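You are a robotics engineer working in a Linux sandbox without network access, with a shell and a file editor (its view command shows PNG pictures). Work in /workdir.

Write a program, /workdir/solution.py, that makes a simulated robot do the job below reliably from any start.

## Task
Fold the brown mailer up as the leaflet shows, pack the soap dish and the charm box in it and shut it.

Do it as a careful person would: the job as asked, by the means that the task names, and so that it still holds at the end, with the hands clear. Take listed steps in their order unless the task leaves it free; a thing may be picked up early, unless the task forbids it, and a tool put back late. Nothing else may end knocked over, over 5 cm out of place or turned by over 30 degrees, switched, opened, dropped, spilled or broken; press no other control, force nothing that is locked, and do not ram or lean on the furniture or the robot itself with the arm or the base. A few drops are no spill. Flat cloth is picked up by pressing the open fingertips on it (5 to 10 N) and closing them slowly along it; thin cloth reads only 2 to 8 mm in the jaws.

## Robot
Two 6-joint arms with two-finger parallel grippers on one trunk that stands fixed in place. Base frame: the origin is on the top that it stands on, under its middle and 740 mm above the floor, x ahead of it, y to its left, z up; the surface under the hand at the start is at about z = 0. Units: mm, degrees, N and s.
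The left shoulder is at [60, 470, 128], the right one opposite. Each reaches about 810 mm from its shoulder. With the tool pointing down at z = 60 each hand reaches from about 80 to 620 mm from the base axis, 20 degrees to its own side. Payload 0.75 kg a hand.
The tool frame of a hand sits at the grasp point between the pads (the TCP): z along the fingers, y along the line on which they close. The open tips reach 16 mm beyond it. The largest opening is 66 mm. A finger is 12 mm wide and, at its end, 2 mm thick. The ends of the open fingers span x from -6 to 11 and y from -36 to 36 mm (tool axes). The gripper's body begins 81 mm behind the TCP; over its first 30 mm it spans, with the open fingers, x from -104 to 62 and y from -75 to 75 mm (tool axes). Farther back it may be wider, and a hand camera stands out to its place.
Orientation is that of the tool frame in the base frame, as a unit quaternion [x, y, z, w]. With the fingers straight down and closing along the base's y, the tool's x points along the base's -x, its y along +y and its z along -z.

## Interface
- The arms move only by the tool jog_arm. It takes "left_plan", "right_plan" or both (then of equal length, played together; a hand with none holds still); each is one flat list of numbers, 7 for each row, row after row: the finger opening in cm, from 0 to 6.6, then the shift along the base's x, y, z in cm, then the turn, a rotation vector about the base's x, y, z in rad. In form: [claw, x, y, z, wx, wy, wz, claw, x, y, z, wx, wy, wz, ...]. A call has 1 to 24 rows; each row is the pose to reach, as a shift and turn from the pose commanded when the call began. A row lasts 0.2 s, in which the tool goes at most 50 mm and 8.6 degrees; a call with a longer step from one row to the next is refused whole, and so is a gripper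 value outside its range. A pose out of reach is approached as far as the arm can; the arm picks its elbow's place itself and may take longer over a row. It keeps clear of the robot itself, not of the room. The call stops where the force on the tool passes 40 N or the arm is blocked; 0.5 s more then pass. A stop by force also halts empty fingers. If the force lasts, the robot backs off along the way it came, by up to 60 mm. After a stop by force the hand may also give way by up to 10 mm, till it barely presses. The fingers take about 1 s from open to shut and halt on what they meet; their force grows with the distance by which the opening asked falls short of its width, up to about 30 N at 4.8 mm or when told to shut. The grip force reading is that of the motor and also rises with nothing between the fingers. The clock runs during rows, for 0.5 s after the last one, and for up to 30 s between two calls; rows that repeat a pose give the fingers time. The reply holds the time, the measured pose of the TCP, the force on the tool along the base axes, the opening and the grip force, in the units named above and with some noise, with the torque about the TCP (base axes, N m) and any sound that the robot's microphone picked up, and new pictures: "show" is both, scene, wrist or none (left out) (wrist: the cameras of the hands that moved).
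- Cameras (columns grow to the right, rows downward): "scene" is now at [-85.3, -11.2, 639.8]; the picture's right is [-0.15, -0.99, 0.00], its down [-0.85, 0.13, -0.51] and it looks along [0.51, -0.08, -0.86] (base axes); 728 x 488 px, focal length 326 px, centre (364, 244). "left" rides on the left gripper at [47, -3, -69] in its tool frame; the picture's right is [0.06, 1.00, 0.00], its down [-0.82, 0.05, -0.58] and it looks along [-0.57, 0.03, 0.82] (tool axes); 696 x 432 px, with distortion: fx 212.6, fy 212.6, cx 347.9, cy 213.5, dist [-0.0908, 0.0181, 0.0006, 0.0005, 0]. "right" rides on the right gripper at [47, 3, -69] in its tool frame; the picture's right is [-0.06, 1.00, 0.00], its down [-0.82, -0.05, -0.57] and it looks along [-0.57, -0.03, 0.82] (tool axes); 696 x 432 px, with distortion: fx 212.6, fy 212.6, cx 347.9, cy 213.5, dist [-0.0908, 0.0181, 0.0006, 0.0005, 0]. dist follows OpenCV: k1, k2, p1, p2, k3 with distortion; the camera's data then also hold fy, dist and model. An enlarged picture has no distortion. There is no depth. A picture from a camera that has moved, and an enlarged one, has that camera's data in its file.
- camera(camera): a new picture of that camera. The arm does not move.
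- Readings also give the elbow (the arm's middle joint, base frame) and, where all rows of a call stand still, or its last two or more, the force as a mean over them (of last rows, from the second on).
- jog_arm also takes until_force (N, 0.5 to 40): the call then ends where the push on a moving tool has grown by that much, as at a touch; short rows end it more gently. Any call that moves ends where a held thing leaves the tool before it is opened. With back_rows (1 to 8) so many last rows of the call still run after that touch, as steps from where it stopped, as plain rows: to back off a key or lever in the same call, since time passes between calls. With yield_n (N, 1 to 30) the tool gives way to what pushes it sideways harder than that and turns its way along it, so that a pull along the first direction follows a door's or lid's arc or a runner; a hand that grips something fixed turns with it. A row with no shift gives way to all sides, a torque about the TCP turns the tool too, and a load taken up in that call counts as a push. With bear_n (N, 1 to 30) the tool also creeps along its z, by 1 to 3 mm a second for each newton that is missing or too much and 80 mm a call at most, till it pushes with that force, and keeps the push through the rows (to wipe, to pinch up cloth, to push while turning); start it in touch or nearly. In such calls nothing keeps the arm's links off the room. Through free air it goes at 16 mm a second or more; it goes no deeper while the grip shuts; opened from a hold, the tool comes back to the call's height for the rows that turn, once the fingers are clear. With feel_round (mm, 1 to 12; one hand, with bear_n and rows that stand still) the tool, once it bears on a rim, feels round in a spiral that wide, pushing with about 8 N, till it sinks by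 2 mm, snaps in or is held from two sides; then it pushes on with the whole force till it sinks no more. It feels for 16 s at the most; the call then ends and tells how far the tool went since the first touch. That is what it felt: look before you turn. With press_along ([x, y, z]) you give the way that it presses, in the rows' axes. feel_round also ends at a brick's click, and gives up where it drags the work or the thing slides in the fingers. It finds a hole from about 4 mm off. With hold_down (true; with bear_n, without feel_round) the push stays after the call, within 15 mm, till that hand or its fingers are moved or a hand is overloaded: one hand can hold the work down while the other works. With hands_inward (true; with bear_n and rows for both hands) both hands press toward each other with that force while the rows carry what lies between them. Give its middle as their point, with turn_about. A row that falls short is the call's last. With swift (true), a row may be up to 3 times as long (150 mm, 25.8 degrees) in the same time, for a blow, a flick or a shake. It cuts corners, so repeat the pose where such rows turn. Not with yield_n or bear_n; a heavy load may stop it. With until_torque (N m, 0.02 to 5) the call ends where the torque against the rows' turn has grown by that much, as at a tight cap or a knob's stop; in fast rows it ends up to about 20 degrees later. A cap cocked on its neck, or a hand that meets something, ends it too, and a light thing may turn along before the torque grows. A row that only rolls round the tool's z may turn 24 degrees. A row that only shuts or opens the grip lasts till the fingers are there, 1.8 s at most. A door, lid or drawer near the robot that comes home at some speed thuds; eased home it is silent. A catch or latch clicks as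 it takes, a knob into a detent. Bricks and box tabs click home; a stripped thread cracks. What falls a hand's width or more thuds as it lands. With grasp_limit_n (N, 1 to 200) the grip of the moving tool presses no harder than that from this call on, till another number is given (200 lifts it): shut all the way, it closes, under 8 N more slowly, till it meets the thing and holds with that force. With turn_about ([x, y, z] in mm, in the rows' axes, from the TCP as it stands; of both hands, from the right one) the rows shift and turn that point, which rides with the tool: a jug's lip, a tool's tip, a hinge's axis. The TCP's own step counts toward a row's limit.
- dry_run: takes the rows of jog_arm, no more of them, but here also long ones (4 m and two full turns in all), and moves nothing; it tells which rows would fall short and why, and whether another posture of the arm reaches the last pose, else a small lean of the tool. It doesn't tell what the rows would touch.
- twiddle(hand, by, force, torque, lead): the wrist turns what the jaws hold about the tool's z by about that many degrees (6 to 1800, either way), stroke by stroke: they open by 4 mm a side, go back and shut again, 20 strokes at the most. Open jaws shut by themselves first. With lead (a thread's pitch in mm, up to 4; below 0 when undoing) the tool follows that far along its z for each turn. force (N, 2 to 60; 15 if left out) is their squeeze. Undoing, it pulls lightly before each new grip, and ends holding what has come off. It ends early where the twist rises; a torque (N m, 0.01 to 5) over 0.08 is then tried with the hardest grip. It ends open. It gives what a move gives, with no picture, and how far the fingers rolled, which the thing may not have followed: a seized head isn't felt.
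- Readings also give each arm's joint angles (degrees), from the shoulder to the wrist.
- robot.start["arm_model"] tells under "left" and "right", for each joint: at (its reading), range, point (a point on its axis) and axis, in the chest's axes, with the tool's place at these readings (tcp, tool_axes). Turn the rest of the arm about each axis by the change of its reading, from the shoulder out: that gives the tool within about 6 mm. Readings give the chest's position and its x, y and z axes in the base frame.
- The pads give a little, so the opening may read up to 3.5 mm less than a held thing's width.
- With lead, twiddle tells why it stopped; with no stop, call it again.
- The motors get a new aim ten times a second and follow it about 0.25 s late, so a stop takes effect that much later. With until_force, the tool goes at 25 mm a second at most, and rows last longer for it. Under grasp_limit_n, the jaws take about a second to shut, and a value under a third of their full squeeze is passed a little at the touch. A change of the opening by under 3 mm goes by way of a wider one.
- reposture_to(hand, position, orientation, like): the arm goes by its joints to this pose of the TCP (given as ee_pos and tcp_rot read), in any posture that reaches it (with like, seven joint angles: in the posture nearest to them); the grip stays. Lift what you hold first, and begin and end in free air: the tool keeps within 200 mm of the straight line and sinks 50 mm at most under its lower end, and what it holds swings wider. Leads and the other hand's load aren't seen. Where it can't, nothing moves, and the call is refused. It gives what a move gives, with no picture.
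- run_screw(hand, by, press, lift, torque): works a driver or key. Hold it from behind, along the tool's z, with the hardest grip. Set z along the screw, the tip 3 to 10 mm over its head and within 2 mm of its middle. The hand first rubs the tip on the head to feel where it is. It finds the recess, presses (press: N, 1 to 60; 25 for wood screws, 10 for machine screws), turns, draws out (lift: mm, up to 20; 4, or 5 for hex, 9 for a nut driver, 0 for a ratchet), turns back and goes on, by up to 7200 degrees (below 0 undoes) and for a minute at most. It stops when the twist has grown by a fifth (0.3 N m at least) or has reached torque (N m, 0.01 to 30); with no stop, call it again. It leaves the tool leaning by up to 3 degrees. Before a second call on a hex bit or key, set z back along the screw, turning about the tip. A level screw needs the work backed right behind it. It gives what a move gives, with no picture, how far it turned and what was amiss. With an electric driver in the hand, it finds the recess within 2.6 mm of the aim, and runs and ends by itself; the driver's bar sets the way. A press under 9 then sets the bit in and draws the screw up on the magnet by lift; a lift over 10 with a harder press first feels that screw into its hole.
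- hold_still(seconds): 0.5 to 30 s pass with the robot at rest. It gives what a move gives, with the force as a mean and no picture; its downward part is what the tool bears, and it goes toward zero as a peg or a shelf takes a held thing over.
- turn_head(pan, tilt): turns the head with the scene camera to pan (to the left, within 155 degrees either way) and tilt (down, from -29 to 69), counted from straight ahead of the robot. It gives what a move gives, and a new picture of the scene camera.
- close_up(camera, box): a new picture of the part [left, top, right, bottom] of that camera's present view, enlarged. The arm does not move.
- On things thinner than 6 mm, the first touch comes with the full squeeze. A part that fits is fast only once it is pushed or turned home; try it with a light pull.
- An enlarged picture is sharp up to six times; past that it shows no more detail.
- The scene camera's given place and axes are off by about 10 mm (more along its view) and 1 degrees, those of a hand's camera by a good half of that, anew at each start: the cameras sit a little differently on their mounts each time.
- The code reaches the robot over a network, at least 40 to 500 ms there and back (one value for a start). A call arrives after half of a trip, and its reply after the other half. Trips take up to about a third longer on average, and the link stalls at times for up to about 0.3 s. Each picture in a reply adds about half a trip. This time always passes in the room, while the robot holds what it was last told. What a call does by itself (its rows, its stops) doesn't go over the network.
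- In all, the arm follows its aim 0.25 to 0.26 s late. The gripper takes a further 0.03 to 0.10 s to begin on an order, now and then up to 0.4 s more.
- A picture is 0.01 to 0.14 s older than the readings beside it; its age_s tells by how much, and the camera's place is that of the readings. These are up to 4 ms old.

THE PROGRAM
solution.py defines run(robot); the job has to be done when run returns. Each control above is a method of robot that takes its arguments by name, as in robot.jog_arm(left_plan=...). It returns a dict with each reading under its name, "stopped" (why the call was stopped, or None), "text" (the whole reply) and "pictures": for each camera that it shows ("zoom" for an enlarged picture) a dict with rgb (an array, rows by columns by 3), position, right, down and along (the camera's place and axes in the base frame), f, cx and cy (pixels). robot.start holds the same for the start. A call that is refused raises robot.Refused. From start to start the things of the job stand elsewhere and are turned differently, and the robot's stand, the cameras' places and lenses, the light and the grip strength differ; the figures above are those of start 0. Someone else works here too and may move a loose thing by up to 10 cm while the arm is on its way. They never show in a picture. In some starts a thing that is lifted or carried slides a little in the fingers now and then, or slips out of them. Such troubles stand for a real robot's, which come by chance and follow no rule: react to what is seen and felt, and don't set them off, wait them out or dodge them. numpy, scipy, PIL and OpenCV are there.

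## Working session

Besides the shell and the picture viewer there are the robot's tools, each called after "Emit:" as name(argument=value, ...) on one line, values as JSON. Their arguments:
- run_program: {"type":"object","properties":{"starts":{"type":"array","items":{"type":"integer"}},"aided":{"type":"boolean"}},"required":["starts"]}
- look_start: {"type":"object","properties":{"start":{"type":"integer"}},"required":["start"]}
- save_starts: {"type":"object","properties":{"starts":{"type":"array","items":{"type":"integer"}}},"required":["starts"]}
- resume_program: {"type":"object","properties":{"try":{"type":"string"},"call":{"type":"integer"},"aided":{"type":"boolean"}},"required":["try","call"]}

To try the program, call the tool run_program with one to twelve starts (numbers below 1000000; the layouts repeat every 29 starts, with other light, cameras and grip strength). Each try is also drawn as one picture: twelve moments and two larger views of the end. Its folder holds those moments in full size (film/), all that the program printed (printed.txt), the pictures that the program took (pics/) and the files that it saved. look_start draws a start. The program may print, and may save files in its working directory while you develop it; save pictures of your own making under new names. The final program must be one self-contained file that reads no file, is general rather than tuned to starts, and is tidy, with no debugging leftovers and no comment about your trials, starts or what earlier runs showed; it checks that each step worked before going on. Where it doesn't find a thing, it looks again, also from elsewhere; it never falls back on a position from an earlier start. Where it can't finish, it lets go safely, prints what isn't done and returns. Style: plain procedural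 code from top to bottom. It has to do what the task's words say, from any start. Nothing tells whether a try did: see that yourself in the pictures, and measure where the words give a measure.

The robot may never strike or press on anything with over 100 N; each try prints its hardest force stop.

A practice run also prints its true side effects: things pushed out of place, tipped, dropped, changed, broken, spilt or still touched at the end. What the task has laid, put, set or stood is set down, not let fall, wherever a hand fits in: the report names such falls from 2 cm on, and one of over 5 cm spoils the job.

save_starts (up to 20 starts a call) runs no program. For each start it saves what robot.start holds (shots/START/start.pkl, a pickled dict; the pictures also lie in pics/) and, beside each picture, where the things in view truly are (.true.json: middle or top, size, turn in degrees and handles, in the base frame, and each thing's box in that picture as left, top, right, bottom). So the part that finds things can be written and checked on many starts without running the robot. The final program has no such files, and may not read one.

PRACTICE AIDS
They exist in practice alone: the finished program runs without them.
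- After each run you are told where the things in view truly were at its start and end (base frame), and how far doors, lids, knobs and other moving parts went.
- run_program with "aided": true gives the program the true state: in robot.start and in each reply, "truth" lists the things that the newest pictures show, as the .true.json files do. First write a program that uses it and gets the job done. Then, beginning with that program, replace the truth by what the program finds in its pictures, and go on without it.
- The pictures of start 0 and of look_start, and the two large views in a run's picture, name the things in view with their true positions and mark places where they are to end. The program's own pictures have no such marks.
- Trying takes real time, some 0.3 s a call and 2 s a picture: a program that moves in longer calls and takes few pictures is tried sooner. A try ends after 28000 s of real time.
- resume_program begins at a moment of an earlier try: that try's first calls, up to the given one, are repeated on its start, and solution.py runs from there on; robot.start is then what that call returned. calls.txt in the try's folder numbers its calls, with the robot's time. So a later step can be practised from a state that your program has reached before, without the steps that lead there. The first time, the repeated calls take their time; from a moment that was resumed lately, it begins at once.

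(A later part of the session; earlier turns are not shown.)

```bash
cd /workdir && cat c_find.py c_track.py c_wares.py
```

```text
# ---------------------------------------------------------------- finding the blank, and the arms' errors

def picture_of(camera):
    """A new picture, with the camera's colour cast taken out."""
    picture = S['robot'].camera(camera=camera)['pictures'][camera]
    gains = S.setdefault(camera + ' gains', grey_gains(picture['rgb']))
    return {**picture, 'rgb': picture['rgb'] * gains}


def from_above(picture, view, image, z, middle, cells, cell):
    """An image of the picture's size, laid on the level z: rows run along y and columns along x."""
    x, y = np.meshgrid(*[m + (np.arange(cells) - cells // 2) * cell for m in middle])
    points = np.c_[x.ravel(), y.ravel(), np.full(x.size, z)]
    pixels = np.float32(project(picture, view, points))
    local = (points - view[0]) @ view[1]
    pixels[np.hypot(local[:, 0], local[:, 1]) > 2 * local[:, 2]] = -9
    return cv2.remap(image, pixels.reshape(cells, cells, 2), None, cv2.INTER_LINEAR)


def rough_pose(picture, view, middle, reach, yaws):
    """The pose, within reach of middle, at which the blank best covers the brown of a picture."""
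    half, cell = 75, 4.
    cells = 2 * (half + int(reach / cell)) + 1
    brown = np.float32(card_mask(picture['rgb']))
    seen = from_above(picture, view, brown - (picture['rgb'].min(2) > 90) * (1 - brown), CARD, middle, cells, cell)
    grid = np.dstack(np.meshgrid(*[(np.arange(2 * half + 1) - half) * cell] * 2))
    best = (-np.inf,)
    for yaw in yaws:
        off = off_outline(grid @ turn(z=yaw)[:2, :2])
        match = cv2.matchTemplate(seen, np.float32((off < 0) * 2. - (off < 30)), cv2.TM_CCORR)
        row, column = np.unravel_index(match.argmax(), match.shape)
        best = max(best, (match.max(), *(middle + (np.array([column, row]) - len(match) // 2) * cell), yaw))
    return np.array(best[1:])


def edge_rays(picture, view, pose, within):
    """Rays to those edges of card that lie near the blank's outline."""
    directions = rays(picture, card_edges(picture['rgb']))
    near = abs(off_outline(to_mailer(on_level(view, directions, CARD), pose)[:, :2])) < within
    return directions[near][::max(1, near.sum() // 300)]


def blank_in(picture):
    """The flat blank's pose and the scene camera's error, or None."""
    view = view_of(picture)
    rough = rough_pose(picture, view, np.array([170., 0.]), 260, range(-180, 180, 3))
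    directions = edge_rays(picture, view, rough, 20)
    if len(directions) < 150:
        return None

    def misses(x):
        return outline_misses(directions, nudged(view, x), rough + x[6:])
    x = robust_fit(misses, np.zeros(9), np.array([8, 8, 14, 1, 1, 1, 30, 30, 10.]), (20, 10, 5, 3, 2))
    return (rough + x[6:], x[:6]) if np.mean(abs(misses(x)) < 4) > .6 else None


def seat_of(hand):
    """Where the hand's camera is said to sit, in the tool's frame."""
    start = S['robot'].start
    p, R = np.array(start[hand + '_ee_pos']), Rotation.from_quat(start[hand + '_tcp_rot']).as_matrix()
    place, axes = view_of(start['pictures'][hand])
    return R.T @ (place - p), R.T @ axes


def joints_in(hand, picture):
    """Joint angles at which a hand's picture was taken."""
    (place, axes), seat = view_of(picture), S[hand]['seat']
    return inverse(hand, place - axes @ seat[1].T @ seat[0], axes @ seat[1].T)


def hand_view(hand, q, errors):
    (p, R), seat = true_pose(hand, q, errors), nudged(S[hand]['seat'], errors[9:])
    return p + R @ seat[0], R @ seat[1]


def look(camera):
    """A new picture, and where its camera truly is."""
    picture = picture_of(camera)
    if camera == 'scene':
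        return picture, nudged(view_of(picture), S['scene error'])
    return picture, hand_view(camera, joints_in(camera, picture), S[camera]['errors'])


def tip_marks(pictures):
    """For both open fingers, the column of the tip's innermost corner and the row of its topmost one."""
    bright = cv2.resize(np.max([p['rgb'].max(2) for p in pictures], 0)[140:230], None, fx=4, fy=4)
    dark = cv2.morphologyEx(np.uint8(bright < .58 * np.median(bright[:, 1240:1540])), cv2.MORPH_OPEN, np.ones((3, 3)))
    marks = []
    for first, inner in ((920, np.max), (1400, np.min)):
        rows, columns = np.nonzero(dark[:, first:first + 460])
        marks += [(inner(columns) + first - 1.5) / 4, (rows.min() - 1.5) / 4 + 140] if len(rows) else [np.nan] * 2
    return np.array(marks)


def arm_errors(hand, pictures, pose):
    """Fit an arm's errors to its camera's pictures of the flat blank and of its own fingertips."""
    spread = np.array([2., 2, 2, 2, 2, 3, 20, 20, 2, 4, 4, 4, .7, .7, .7])
    corners = np.array([TIP + [x, y, 0.] for y in (-34., 34.) for x in (-4.9, 4.9)])
    marks, views, errors = tip_marks(pictures), [], np.zeros(15)

    def misses(x):
        tips = project(pictures[0], nudged(S[hand]['seat'], x[9:]), corners)[range(4), [0, 1, 0, 1]] - marks
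        tips = np.nan_to_num([(tips[0] + tips[2]) / 2, tips[1], tips[3]])
        return np.concatenate([np.repeat(tips, 50)]
                              + [outline_misses(d, hand_view(hand, q, x), pose) for q, d in views])
    for picture in pictures:
        q = joints_in(hand, picture)
        views.append((q, edge_rays(picture, hand_view(hand, q, errors), pose, 15 if views else 60)))
        errors = robust_fit(misses, errors, spread, (20, 8) if views[1:] else (120, 60, 30, 15, 8))
    errors = robust_fit(misses, errors, spread, (5, 3))
    return errors, np.mean(abs(misses(errors)) < 6)


def set_frame(pose):
    S['centre'], S['yaw'] = np.array([pose[0], pose[1], 0.]), pose[2]


def pose_now():
    return np.array([*S['centre'][:2], S['yaw']])


def find_blank():
    """Find the flat blank with the scene camera, turning the head if need be."""
    for pan, tilt in ((0, 66), (-20, 66), (20, 66), (0, 52)):
        S['robot'].turn_head(pan=pan, tilt=tilt)
        picture = picture_of('scene')
        found = blank_in(picture)
        if found:
            return picture, found[0]
    raise Trouble('the flat mailer was not found')


def survey():
    """Find the blank, and learn from pictures of it how far the arms and cameras are off."""
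    set_frame((210., 0., 90.))
    move({hand: [aim(hand, (220, 0, 200), (0, 0), 0, 66, 0)] for hand in HANDS}, step=40)
    for _ in range(3):
        scene, pose = find_blank()
        set_frame((210., np.clip(pose[1], -70, 70), 90.))
        pictures = {hand: [] for hand in HANDS}
        for at, lean, mount in (((200, 0, 190), (0, 0), 0), ((150, 60, 90), (25, 0), -70), ((130, 80, 65), (20, 25), 0),
                                ((150, 0, 110), (10, 0), 0), ((130, -70, 80), (10, -10), 70),
                                ((115, 0, 60), (40, 0), 0)):
            move({hand: [aim(hand, at, lean, mount)] for hand in HANDS}, step=40, wait=2)
            for hand in HANDS:
                pictures[hand].append(picture_of(hand))
        fits = {hand: arm_errors(hand, pictures[hand], pose) for hand in HANDS}
        note(pose, fits)
        if min(share for _, share in fits.values()) > .75:
            break
        move({hand: [aim(hand, (220, 0, 200), (0, 0), 0)] for hand in HANDS}, step=40)
    else:
        raise Trouble('the hand cameras could not be matched to the mailer')
    shift = np.r_[np.mean([errors[6:8] for errors, _ in fits.values()], 0), 0.]
    for hand in HANDS:
        S[hand]['errors'] = fits[hand][0] - np.r_[np.zeros(6), shift, np.zeros(6)]
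        adopt(hand)
    view, error = view_of(scene), blank_in(scene)[1]
    S['scene error'] = error - np.r_[shift @ view[1], 0., 0., 0.]
    set_frame(pose - shift)


def prepare(robot):
    S.update(robot=robot, last=robot.start, clicks=0, angles=dict.fromkeys(PANELS, 0.))
    for hand in HANDS:
        S[hand] = dict(errors=np.zeros(15), seat=seat_of(hand), bias=np.zeros(6))
        adopt(hand)
        resync(hand)
        anchor(hand)


def table_edge():
    """How far ahead the table reaches."""
    picture, view = look('scene')
    level = from_above(picture, view, picture['rgb'].max(2), 0., (350., 0.), 151, 3.)
    light = np.percentile(level, 70, axis=0)
    drop = light[:-4] - np.maximum(light[4:], np.roll(light, -14)[:-4])
    k = np.argmax(np.convolve(drop[:-12], [1, 1, 1], 'same'))
    return 350. + 3 * (k + 2 - 75) if drop[k] > 25 and light[k + 4] < 135 else np.inf
# ---------------------------------------------------------------- following the mailer as it is folded

def mirrored(half):
    return list(half) + [(-x, y) for x, y in half[::-1]]


def panel_table():
    """For each panel of the blank: the panel it hangs on, a point of its hinge, the way out from it, its outline."""
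    panels = {'front': ('floor', (0, -56.5), (0, -1), mirrored(HALF[:5] + [(85., -56.5)])),
              'back': ('floor', (0, 56.5), (0, 1), mirrored([(85., 56.5), (85., 116.)])),
              'lid': ('back', (0, 115.6), (0, 1), mirrored([(78., 115.), (78., 224.6)])),
              'tuck': ('lid', (0, 224.6), (0, 1), mirrored([(72.5, 224.)] + LID[13:]))}
    for s in (1, -1):
        inner = [(154., 53.6)] + SIDE[3:]
        for name, parent, hinge, outline in (
                ('wing', 'lid', 76.4, LID[2:11]), ('back ear', 'back', 85., EAR + [(85., 113.6)]),
                ('front ear', 'front', 85., [(x, -y) for x, y in EAR + [(85., 113.6)]]),
                ('outer', 'floor', 88.3, [(87., 58.2), (148., 58.2), (148., -58.2), (87., -58.2)]),
                ('top', ('outer', s), 147.3, [(147., 53.8), (155., 53.8), (155., -53.8), (147., -53.8)]),
                ('inner', ('top', s), 154.2, inner + [(x, -y) for x, y in inner[::-1]])):
            panels[name, s] = parent, (s * hinge, 0), (s, 0), np.array(outline) * [s, 1]
    return panels


PANELS = panel_table()
FLOOR = np.array(mirrored([(88.3, -56.5), (88.3, 56.5)]))


def faces(angles):
    """Both faces of every panel, as polygons in the mailer's frame, with the creases at these angles."""
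    frames, outlines = {'floor': (np.eye(3), 1.6 * UP)}, {'floor': FLOOR}
    for name, (parent, hinge, out, outline) in PANELS.items():
        (R, p), bend, hinge = frames[parent], turn(*angles[name] * np.cross([*out, 0.], UP)), np.array([*hinge, 0.])
        frames[name], outlines[name] = (R @ bend, p + R @ (hinge - bend @ hinge)), np.array(outline)
    return [outlines[name] @ R.T[:2] + p + z * R[:, 2] for name, (R, p) in frames.items() for z in (-1.4, 1.4)]


def sighting(camera):
    """A new picture without its distortion: where it shows card, and how far each pixel can be trusted."""
    picture, view = look(camera)
    K, dist = lens(picture)
    rgb = cv2.GaussianBlur(cv2.undistort(picture['rgb'], K, dist), (0, 0), .5)
    sight = dict(view=view, K=K, card=card_mask(rgb))
    tint = 1 - rgb[..., 2] / (rgb[..., 0] + 1.)
    sure = sight['card'] & (shadow(sight, pose_now(), faces(S['angles']), 1) > .5)
    warm = tint > (.7 * np.median(tint[sure]) if sure.sum() > 300 else .2)
    card = sight['card'] & warm
    dark = cv2.morphologyEx(np.uint8((rgb.max(2) < 90) & ~card), cv2.MORPH_OPEN, np.ones((3, 3)))
    v, u = np.indices(card.shape)
    fingers = (camera != 'scene') & (abs(u - 355) < 1.6 * (v - 140))
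    doubt = cv2.dilate(np.float32(dark * (.3 + .7 * (fingers | warm))), np.ones((5, 5)))
    return {**sight, 'card': np.float32(card), 'valid': 1 - doubt}


def shadow(sight, pose, polygons, shrink):
    """The mailer's silhouette in a picture, made smaller by this factor."""
    height, width = (int(size // shrink) for size in sight['card'].shape)
    place, axes = sight['view']
    local = (np.vstack(polygons) @ turn(z=pose[2]).T + [pose[0], pose[1], 0.] - place) @ axes
    local[:, 2] = np.maximum(local[:, 2], 10.)
    pixels = np.int32(np.rint(16 * (((local / local[:, 2:] @ sight['K'].T)[:, :2] + .5) * 2 / shrink - .5)))
    image, first = np.zeros((2 * height, 2 * width), np.uint8), 0
    for polygon in polygons:
        cv2.fillPoly(image, [pixels[first:first + len(polygon)]], 255, shift=4)
        first += len(polygon)
    return np.float32(cv2.resize(image, (width, height), interpolation=cv2.INTER_AREA)) / 255


def shrunk(sight, key, shrink):
    if (key, shrink) not in sight:
        height, width = (size // shrink for size in sight[key].shape)
        sight[key, shrink] = cv2.resize(sight[key][:height * shrink, :width * shrink], (width, height),
                                        interpolation=cv2.INTER_AREA)
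    return sight[key, shrink]


def differences(sights, pose, polygons, shrink):
    return [(shadow(sight, pose, polygons, shrink) - shrunk(sight, 'card', shrink)) * shrunk(sight, 'valid', shrink)
            for sight in sights]


def mismatch(sights, pose, polygons, shrink):
    """The number of pixels in which the silhouette and the pictures disagree."""
    return sum(abs(d).sum() for d in differences(sights, pose, polygons, shrink)) * shrink ** 2


def fit_mailer(sights, pose, angles, loose):
    """The pose and the crease angles that fit the pictures. loose: how far those creases may be off, in degrees."""
    names, polygons = [name for name in PANELS if angles[name] or name in loose], faces(angles)
    steps = [np.array([x, y, yaw]) for x in range(-120, 121, 20) for y in range(-120, 121, 20)
             for yaw in range(-30, 31, 10)]
    pose = pose + min(steps, key=lambda step: mismatch(sights[:1], pose + step, polygons, 4) + 3 * abs(step).sum())
    for name in loose:
        if loose[name] > 20:
            angles = min(({**angles, name: angle} for angle in [angles[name], *range(0, 111, 10)]),
                         key=lambda bent: mismatch(sights, pose, faces(bent), 4) + 3 * abs(bent[name] - angles[name]))
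    spread = np.array([20., 20., 10.] + [loose.get(name, 3.) for name in names])
    prior = np.r_[pose, [angles[name] for name in names]]

    def misses(x, shrink):
        bent = faces({**angles, **dict(zip(names, x[3:]))})
        return np.concatenate([cv2.GaussianBlur(d, (0, 0), 1.5).ravel() for d in differences(sights, x, bent, shrink)])
    x = prior.copy()
    for shrink in (8, 8, 4, 4, 4, 2, 2, 2, 1, 1):
        r, nudges = misses(x, shrink), shrink * np.r_[1., 1., .5, np.full(len(names), 1.5)]
        J = np.array([(misses(x + d, shrink) - misses(x - d, shrink)) / 2 / d.sum() for d in np.diag(nudges)])
        w = .5 / shrink / (1 + (r / .4) ** 2) ** 2
        x -= np.linalg.solve((J * w) @ J.T + np.diag(spread ** -2), (J * w) @ r + (x - prior) / spread ** 2)
    return x[:3], {**angles, **dict(zip(names, x[3:]))}


def stand_clear(height=125.):
    """Take both hands off to the sides, where their cameras see the mailer."""
    for hand in HANDS:
        S[hand]['bias'] = np.zeros(6)
    move({hand: [aim(hand, (225, -45, height), (24, -14), -90, 0, 0, (0, 0, 0), shut=0)] for hand in HANDS}, step=40, wait=1)
    for hand in HANDS:
        if not S[hand]['anchored']:
            anchor(hand)


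def uncovered(sight, pose, angles):
    """The share of the mailer's silhouette in which a picture shows no card."""
    area = shadow(sight, pose, faces(angles), 2) * shrunk(sight, 'valid', 2)
    return 1 - (area * shrunk(sight, 'card', 2)).sum() / (area.sum() + 1)


def locate(hoped=None):
    """Look at the mailer and bring its pose and creases up to date. hoped: the angles that a step was to bring about."""
    guesses = [S['angles']] + ([{**S['angles'], **hoped}] if hoped else [])
    loose = {'front': 6, 'back': 6, 'lid': 3, **dict.fromkeys(hoped or (), 30)}
    for height in (125., 180., 230.):
        stand_clear(height)
        S['sights'] = sights = [sighting(camera) for camera in ('scene',) + HANDS]
        pose, angles = min((fit_mailer(sights, pose_now(), guess, loose) for guess in guesses),
                           key=lambda fit: mismatch(sights, fit[0], faces(fit[1]), 2))
        report(pose, angles, hoped, [uncovered(sight, pose, angles) for sight in sights])
        set_frame(pose)
        if np.mean([uncovered(sight, pose, angles) for sight in sights]) < .35:
            S['angles'].update({name: angles[name] for name in loose})
            return
    raise Trouble('the mailer was lost from sight')
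# ---------------------------------------------------------------- finding the two things

WARES = {'soap dish': np.array([90., 56.]), 'charm box': np.array([85., 50.])}
TOPS = {'soap dish': 4., 'charm box': 17.}                 # the height at which a finger meets their middles


def ware_mask(name, rgb):
    """Pixels of the dish's blue, or of the box's pink."""
    r, g, b = np.moveaxis(cv2.GaussianBlur(np.float32(rgb), (0, 0), .7), 2, 0)
    if name == 'soap dish':
        return (b > 1.3 * r + 8) & (g > .95 * r) & (b > 1.2 * g)
    return (r > 1.12 * g + 6) & (b - g > -.25 * (r - g)) & (r > b + 8)


def ware_in(name, picture, view, z=0.):
    """Middle (x, y) and direction of the length of a thing that lies flat at height z, or None."""
    mask = cv2.morphologyEx(np.uint8(ware_mask(name, picture['rgb'])), cv2.MORPH_CLOSE, np.ones((7, 7)))
    found = []
    for contour in cv2.findContours(mask, cv2.RETR_EXTERNAL, cv2.CHAIN_APPROX_NONE)[0]:
        if len(contour) < 30:
            continue
        points = on_level(view, rays(picture, contour), z + 11)[:, :2]
        middle, size, yaw = cv2.minAreaRect(np.float32(points))
        off = abs(np.sort(size)[::-1] - WARES[name] - 5).max()
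        if off < 17 and -150 < middle[0] < 430 and abs(middle[1]) < 580:
            found.append((off, *middle, yaw + 90 * (size[0] < size[1])))
    return np.array(min(found)[1:]) if found else None
```

```bash
cd /workdir && cat b_vision.py d_pack.py; cat lid.sh lg.sh e.py; ls runs | tail -12
```

```text
# ---------------------------------------------------------------- pictures

CARD = 3.
EAR = [(85., 60.), (133., 60.), (137.6, 64.5), (137.6, 98.3), (112.5, 111.8), (87., 113.6)]
SIDE = [(85., 58.2), (148.3, 58.2), (149.3, 53.8), (211.5, 50.4), (211.5, 40.5), (214.6, 38.5), (214.6, 20.8),
        (211.5, 18.8)]
LID = [(85., 116.), (78., 116.), (78., 118.7), (86., 119.8), (93.5, 123.5), (102., 130.3), (110., 139.), (119., 151.5),
       (127., 164.8), (127., 201.), (78., 218.), (78., 224.5), (72.5, 227.), (72.5, 257.5), (70., 267.5),
       (62.5, 275.), (52.5, 277.5), (0., 277.5)]
HALF = ([(0., -105.), (6., -106.5), (9.5, -110.), (11., -116.), (85., -116.)] + [(x, -y) for x, y in EAR[::-1] + SIDE]
        + SIDE[::-1] + EAR + LID)
SLOT = np.array([(79.5, 17.9), (84.3, 17.9), (84.3, 41.5), (79.5, 41.5)])


def outline_lines():
    """Points along the flat blank's edges, and the outward normal at each."""
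    shapes = [np.array(HALF + [(-x, y) for x, y in HALF[-2:0:-1]])]
    shapes += [(SLOT * [a, b])[::-a * b] for a in (1, -1) for b in (1, -1)]
    points, normals = [], []
    for shape in shapes:
        for a, b in zip(shape, np.roll(shape, -1, 0)):
            count = int(np.linalg.norm(b - a) * 2) + 1
            points += list(np.linspace(a, b, 2 * count + 1)[1::2])
            normals += [np.array([b[1] - a[1], a[0] - b[0]]) / np.linalg.norm(b - a)] * count
    return cKDTree(points), np.array(normals)


OUTLINE, NORMALS = outline_lines()
NEAREST = OUTLINE.query(np.mgrid[-400:400, -400:400].transpose(1, 2, 0))[1]


def off_outline(points):
    """Signed distance of points in the mailer's frame from the flat blank's outline; negative inside."""
    cell = np.clip(np.rint(points).astype(int) + 400, 0, 799)
    k = NEAREST[cell[..., 0], cell[..., 1]]
    gap = points - OUTLINE.data[k]
    across, whole = np.sum(gap * NORMALS[k], -1), np.linalg.norm(gap, axis=-1)
    return np.where(whole > abs(across) + 1.5, np.sign(across) * whole, across)


def view_of(picture):
    """Place and axes (right, down, along) that a picture's camera is said to have."""
    axes = np.array([picture['right'], picture['down'], picture['along']], float).T
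    return np.array(picture['position'], float), Rotation.from_matrix(axes).as_matrix()


def lens(picture):
    K = np.array([[picture['f'], 0, picture['cx']], [0, picture.get('fy', picture['f']), picture['cy']], [0, 0, 1.]])
    return K, np.array(picture.get('dist', np.zeros(5)), float)


def rays(picture, pixels):
    """Directions, in the camera's axes, in which pixels look."""
    flat = cv2.undistortPoints(np.array(pixels, float).reshape(-1, 1, 2), *lens(picture)).reshape(-1, 2)
    return np.c_[flat, np.ones(len(flat))]


def project(picture, view, points):
    local = (np.reshape(points, (-1, 3)) - view[0]) @ view[1]
    local[:, 2] = np.maximum(local[:, 2], 1.)
    return cv2.projectPoints(local, np.zeros(3), np.zeros(3), *lens(picture))[0].reshape(-1, 2)


def on_level(view, directions, z):
    """Where rays meet the level plane at height z."""
    d = directions @ view[1].T
    return view[0] + d * ((z - view[0][2]) / np.minimum(d[:, 2], -.02))[:, None]


def grey_gains(rgb):
    """Gains that turn the table, the coolest of the large light areas, into a middle grey."""
    light = cv2.blur(rgb, (5, 5)).reshape(-1, 3).astype(float)
    light = light[light.min(1) > .65 * np.percentile(light.min(1), 90)]
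    order = np.argsort(light[:, 0] / light[:, 2])
    return np.float32(165 / np.median(light[order[len(order) // 10:len(order) * 2 // 5]], 0))


def card_mask(rgb):
    """Pixels of the colour of brown card."""
    r, g, b = np.moveaxis(cv2.GaussianBlur(rgb.astype(np.float32), (0, 0), .8), 2, 0)
    return (r - b > .19 * r) & (r > 70) & (g - b > .35 * (r - b)) & (g - b < .85 * (r - b))


def card_edges(rgb):
    """Points on the edges of brown card, to a part of a pixel, but none along the robot's dark parts."""
    warm = cv2.GaussianBlur(rgb[..., 0].astype(np.float32) - rgb[..., 2], (0, 0), .9)
    gx, gy = cv2.Scharr(warm, cv2.CV_32F, 1, 0) / 32, cv2.Scharr(warm, cv2.CV_32F, 0, 1) / 32
    size = np.hypot(gx, gy)
    dark = cv2.morphologyEx(np.uint8(rgb.max(2) < 80), cv2.MORPH_OPEN, np.ones((7, 7)))
    v, u = np.nonzero((size > 5) & (cv2.dilate(dark, np.ones((9, 9))) == 0))
    at, inward = np.c_[u, v], np.c_[gx[v, u], gy[v, u]] / size[v, u, None]

    def sample(image, k):
        return map_coordinates(image, (at + k * inward).T[::-1], order=1)
    before, peak, after = sample(size, -1), size[v, u], sample(size, 1)
    card = np.float32(card_mask(rgb))
    keep = (peak >= before) & (peak > after) & (sample(card, 2.5) > .9) & (sample(card, -2.5) < .6)
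    shift = (after - before) / np.maximum(4 * peak - 2 * before - 2 * after, 1e-6)
    return (at + shift[:, None] * inward)[keep]


def to_mailer(points, pose):
    """Base-frame points in the frame of a mailer that lies at pose (x, y, yaw)."""
    return (points - [pose[0], pose[1], 0.]) @ turn(z=pose[2])


def nudged(view, change):
    """A camera's view shifted (mm) and turned (degrees) along its own axes."""
    return view[0] + view[1] @ change[:3], view[1] @ turn(*change[3:6])


def outline_misses(directions, view, pose):
    """How far the edge points are seen from the blank's outline, as angles in thousandths."""
    points = on_level(view, directions, CARD)
    reach = np.linalg.norm(points - view[0], axis=1)
    return 1000 * off_outline(to_mailer(points, pose)[:, :2]) / reach * np.sqrt(np.minimum(view[0][2] / reach * 1.5, 1))


def robust_fit(misses, start, spread, scales):
    """Least squares that ignores misses far over the scale, with a prior of this spread about zero."""
    x = np.array(start, float)
    for scale in scales:
        for _ in range(4):
            r = misses(x)
            J = np.array([misses(x + 1e-7 * s * e) - r for s, e in zip(spread, np.eye(len(x)))]).T / 1e-7
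            w = 1 / (1 + (r / scale) ** 2) ** 2 / scale ** 2 / 4
            H = (J.T * w) @ J + np.eye(len(x))
            x -= spread * np.linalg.solve(H, (J.T * w) @ r + x / spread)
    return x
# ---------------------------------------------------------------- moving the two things

def over(place, z, roll, grip, push=0.):
    """An aim in the base frame. roll: the way that the tool's -x points, and that the hand leans."""
    return dict(at=np.r_[place[:2], z], roll=roll, swing=np.cross(UP, np.r_[20 * polar(roll), 0.]), grip=grip, finger=0,
                push=-push * UP, shut=0)


def hand_for(place):
    return 'left' if place[1] > 0 else 'right'


def bearing(place):
    """Direction and distance of a place from the nearer shoulder."""
    x, y = place[:2] - SHOULDER[hand_for(place)][:2]
    return np.degrees(np.arctan2(y, x)), np.hypot(x, y)


def find_ware(name):
    """Look for a thing on the table: with the scene camera, turning the head if need be, and with the hands' cameras."""
    for pan in (0, 30, -30):
        for camera in ('scene',) + HANDS:
            if camera == 'scene' and pan:
                S['robot'].turn_head(pan=pan, tilt=66)
            place = ware_in(name, *look(camera))
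            if camera == 'scene' and pan:
                S['robot'].turn_head(pan=0, tilt=66)
            if place is not None:
                return place
        move({hand: [aim(hand, (300, 60 + 2 * pan, 200), (0, 0), -90, 66, 0)] for hand in HANDS}, step=40, wait=1)
    raise Trouble(f'the {name} was not found')


def hover(name, place):
    """Bring the nearer hand over a thing. Gives its place as the hand's camera sees it, or None."""
    hand = hand_for(place)
    for _ in range(4):
        way = bearing(place)[0] / 2
        move({hand: [over(place[:2] + 20 * polar(way), 75, way, 66)]}, step=40, wait=1)
        seen = ware_in(name, *look(hand))
        note('   seen', name, seen, place)
        if seen is None or np.hypot(*(seen - place)[:2]) < 15:
            return seen
        place = seen


def drag(name, place, goal):
    """Slide a thing over the table with the shut fingers."""
    hand, place = hand_for(place), hover(name, place)
    if place is not None:
        z, first, last = TOPS[name], bearing(place)[0] / 2, bearing(goal)[0] / 2
        move({hand: [over(place, 45, first, 0), over(place, z + 12, first, 0)]}, step=15)
        move({hand: [over(place, z, first, 0, 4)]}, step=5)
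        st('drag')
        move({hand: [over(goal, z, last, 0, 4)]}, step=12)
        move({hand: [over(goal, z + 8, last, 0), over(goal, 90, last, 0)]}, step=20)


def in_the_way(name, place, poses):
    """Whether a thing lies near the flat blank at any of these poses."""
    points = np.c_[np.mgrid[-1:2, -1:2].reshape(2, -1).T * WARES[name] / 2, np.zeros(9)] @ turn(z=place[2]).T
    return min(off_outline(to_mailer(points + [*place[:2], 0.], pose)[:, :2]).min() for pose in poses) < 38


def make_room(*goals):
    """Slide the two things aside where they lie on the blank's way to these poses."""
    poses = np.vstack([np.linspace(a, b, 9)[1:] for a, b in zip((pose_now(), *goals), goals)])[1:]
    for name in WARES:
        for _ in range(3):
            place = find_ware(name)
            if not in_the_way(name, place, poses):
                break
            way = np.sign(place[1])
            drag(name, place, np.array([250., way * (350 + max(way * goal[1] for goal in goals))]))
            stand_clear()


def pick(name, place):
    """Grip a thing across its width and lift it. False if it is not in the hand."""
    hand, (way, distance) = hand_for(place), bearing(place)
    if distance - 75 * abs(polar(place[2] - way)[1]) < 100 or distance < 150:
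        drag(name, place, place[:2] + (215 - distance) * polar(way))
        return False
    place = hover(name, place)
    if place is None:
        return False
    roll = way / 2 + (place[2] - way / 2 + 90) % 180 - 90
    u, y, _ = to_mailer(np.r_[place[:2] + 120 * polar(roll), 0.], pose_now())
    if abs(u) < 175 and abs(y - 15) < 115:
        drag(name, place, np.array([250., 340 * np.sign(place[1])]))
        return False
    move({hand: [over(place, 60, roll, 66), over(place, 30, roll, 66)]}, step=20)
    settle(hand)
    move({hand: [over(place, 1, roll, 66, 2)]}, step=8, wait=1)
    note('   down', miss(hand))
    if miss(hand)[2] < 8:
        move({hand: [dict(at=S[hand]['aim']['at'] + (miss(hand)[2] + 2) * UP, push=np.zeros(3))]})
        move({hand: [dict(grip=WARES[name][1], shut=1)]}, wait=4)
    move({hand: [dict(at=np.r_[place[:2], 20], push=np.zeros(3))]}, step=12)
    note('   width', S['last'][hand + '_width'])
    return holding(hand, name)


def holding(hand, name):
    return abs(S['last'][hand + '_width'] - WARES[name][1] + 2) < 6


def put_in(hand, name, half):
    """Carry a thing over the side wall and set it down, tilted a little so that the fingers clear the walls.

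    half: -1 for the half of the mailer that is far from this hand, +1 for the near one."""
    u = half * (61 - WARES[name][1] / 2)
    go(hand, dict(at=(215, -25, 40), lean=(-12 * half, -20), mount=-90), step=25)
    if holding(hand, name):
        go(hand, dict(at=(185, -20, 95)), dict(at=(u - 15 * half, -8, 92)), step=25)
    if not holding(hand, name):
        return
    settle(hand)
    go(hand, dict(at=(u - 8 * half, -2, 55)), dict(at=(u - 3 * half, 5, 28)), step=12)
    settle(hand, within=2)
    go(hand, dict(at=(u, 6, 10)), step=5, wait=1)
    st('set')
    go(hand, dict(grip=WARES[name][1] + 9, shut=0), wait=3)
    go(hand, dict(at=(u - 16 * half, -18, 85)), step=15)


def wares_inside(hand):
    """Where the things lie in the mailer, in its own frame."""
    go(hand, dict(at=(25, -30, 120), lean=(12, -20), mount=-90, grip=0, shut=0), wait=1)
    picture, view = look(hand)
    places = {name: ware_in(name, picture, view, 3.) for name in WARES}
    places = {name: np.r_[to_mailer(np.r_[place[:2], 0.], pose_now())[:2], (place[2] - S['yaw']) % 180 - 90]
              for name, place in places.items() if place is not None}
    note('   inside', places)
    return {name: place for name, place in places.items() if abs(place[0]) < 75 and abs(place[1]) < 50}


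def pack_ware(name, inside):
    fetch()
    place = find_ware(name)
    hand = hand_for(place)
    if pick(name, place):
        put_in(hand, name, 1 if any(there[0] * side(hand) < 0 for there in inside.values()) else -1)
        inside.update(wares_inside(hand))
    else:
        move({hand: [dict(grip=66., shut=0), dict(at=S[hand]['aim']['at'] + 50 * UP)]})


def pack():
    inside = {}
    for name in WARES:
        for _ in range(7):
            attempt(pack_ware, name, inside)
            locate()
            mark('packed')
            if name in inside:
                break
        else:
            raise Trouble(f'the {name} could not be put into the mailer')
#!/bin/bash
W=220 ./lg.sh $1 $2 "${3:- holding }" "${4:-pressed}" | sed -E 's/(liw|riw|lwt|rwt|llwg|rlwg|fw|Z)=[0-9]+ //g; s/l\[[789][0-9. -]*\] (F\[[-0-9 ]*\])w0 /\1/; s/\[\(.*//; s/stopped in (row [0-9]+).*hand\): (the [a-z]+).*/STOP \1 \2/' | grep -v MARK | cut -c1-100
#!/bin/bash
# lg.sh RUN START from to  : compact log
sed -n "/${3:-.}/,/${4:-NEVER}/p" runs/$(printf %03d $1)_start$2/log.txt | sed -E 's/ +/ /g; s/\[ /[/g; s/ \]/]/g; s/locate (\[[^]]*\] \[[^]]*\]).*\| true/loc \1/; s/ [0-9]{2}:[0-9:]+$//; s/(l|r)(fe|be|ow)=(-13|90|89) //g' | cut -c1-${W:-190}
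def probe(tag):
    out=[]
    for start in ((170,-15,185),(270,-75,70)):
        move({h:[aim(h,start,(24,-14),-90,0,0,(0,0,0))] for h in HANDS},step=30,wait=1)
        move({h:[aim(h,(225,-45,125))] for h in HANDS},step=20,wait=3)
        out.append([miss(h) for h in HANDS]+[joints(h)-S[h]['q'] for h in HANDS])
    note('probe',tag,'mean',*[(a+b)/2 for a,b in zip(*out)],'half',*[(a-b)/2 for a,b in zip(*out)])
def repost(h):
    p,R=S[h]['sent']
    r=S['last']=S['robot'].reposture_to(hand=h,position=p.tolist(),orientation=Rotation.from_matrix(R).as_quat().tolist(),like=S['last'][h+'_joint angles'])
    extra(r);note('   reposture',h,np.array(r[h+'_ee_pos'])-p,r['time'])
def run(robot):
    robot=begin(robot)
    for h in HANDS: S[h]['sag']=SAG
    probe('before');probe('before')
    for h in HANDS: repost(h)
    probe('after')
    for k,d in enumerate(((5,5,8),(-5,-8,-10),(0,0,0))):
        for h in HANDS:
            S['last']=robot.jog_arm(**{h+'_plan':[0,*(np.array(d)/10).tolist(),.02*k,0,0]})
            repost(h)
        probe('after')
087_start26
087_start9
088_start12
088_start24
088_start26
088_start27
088_start28
088_start40
088_start47
088_start49
088_start50
088_start9
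```

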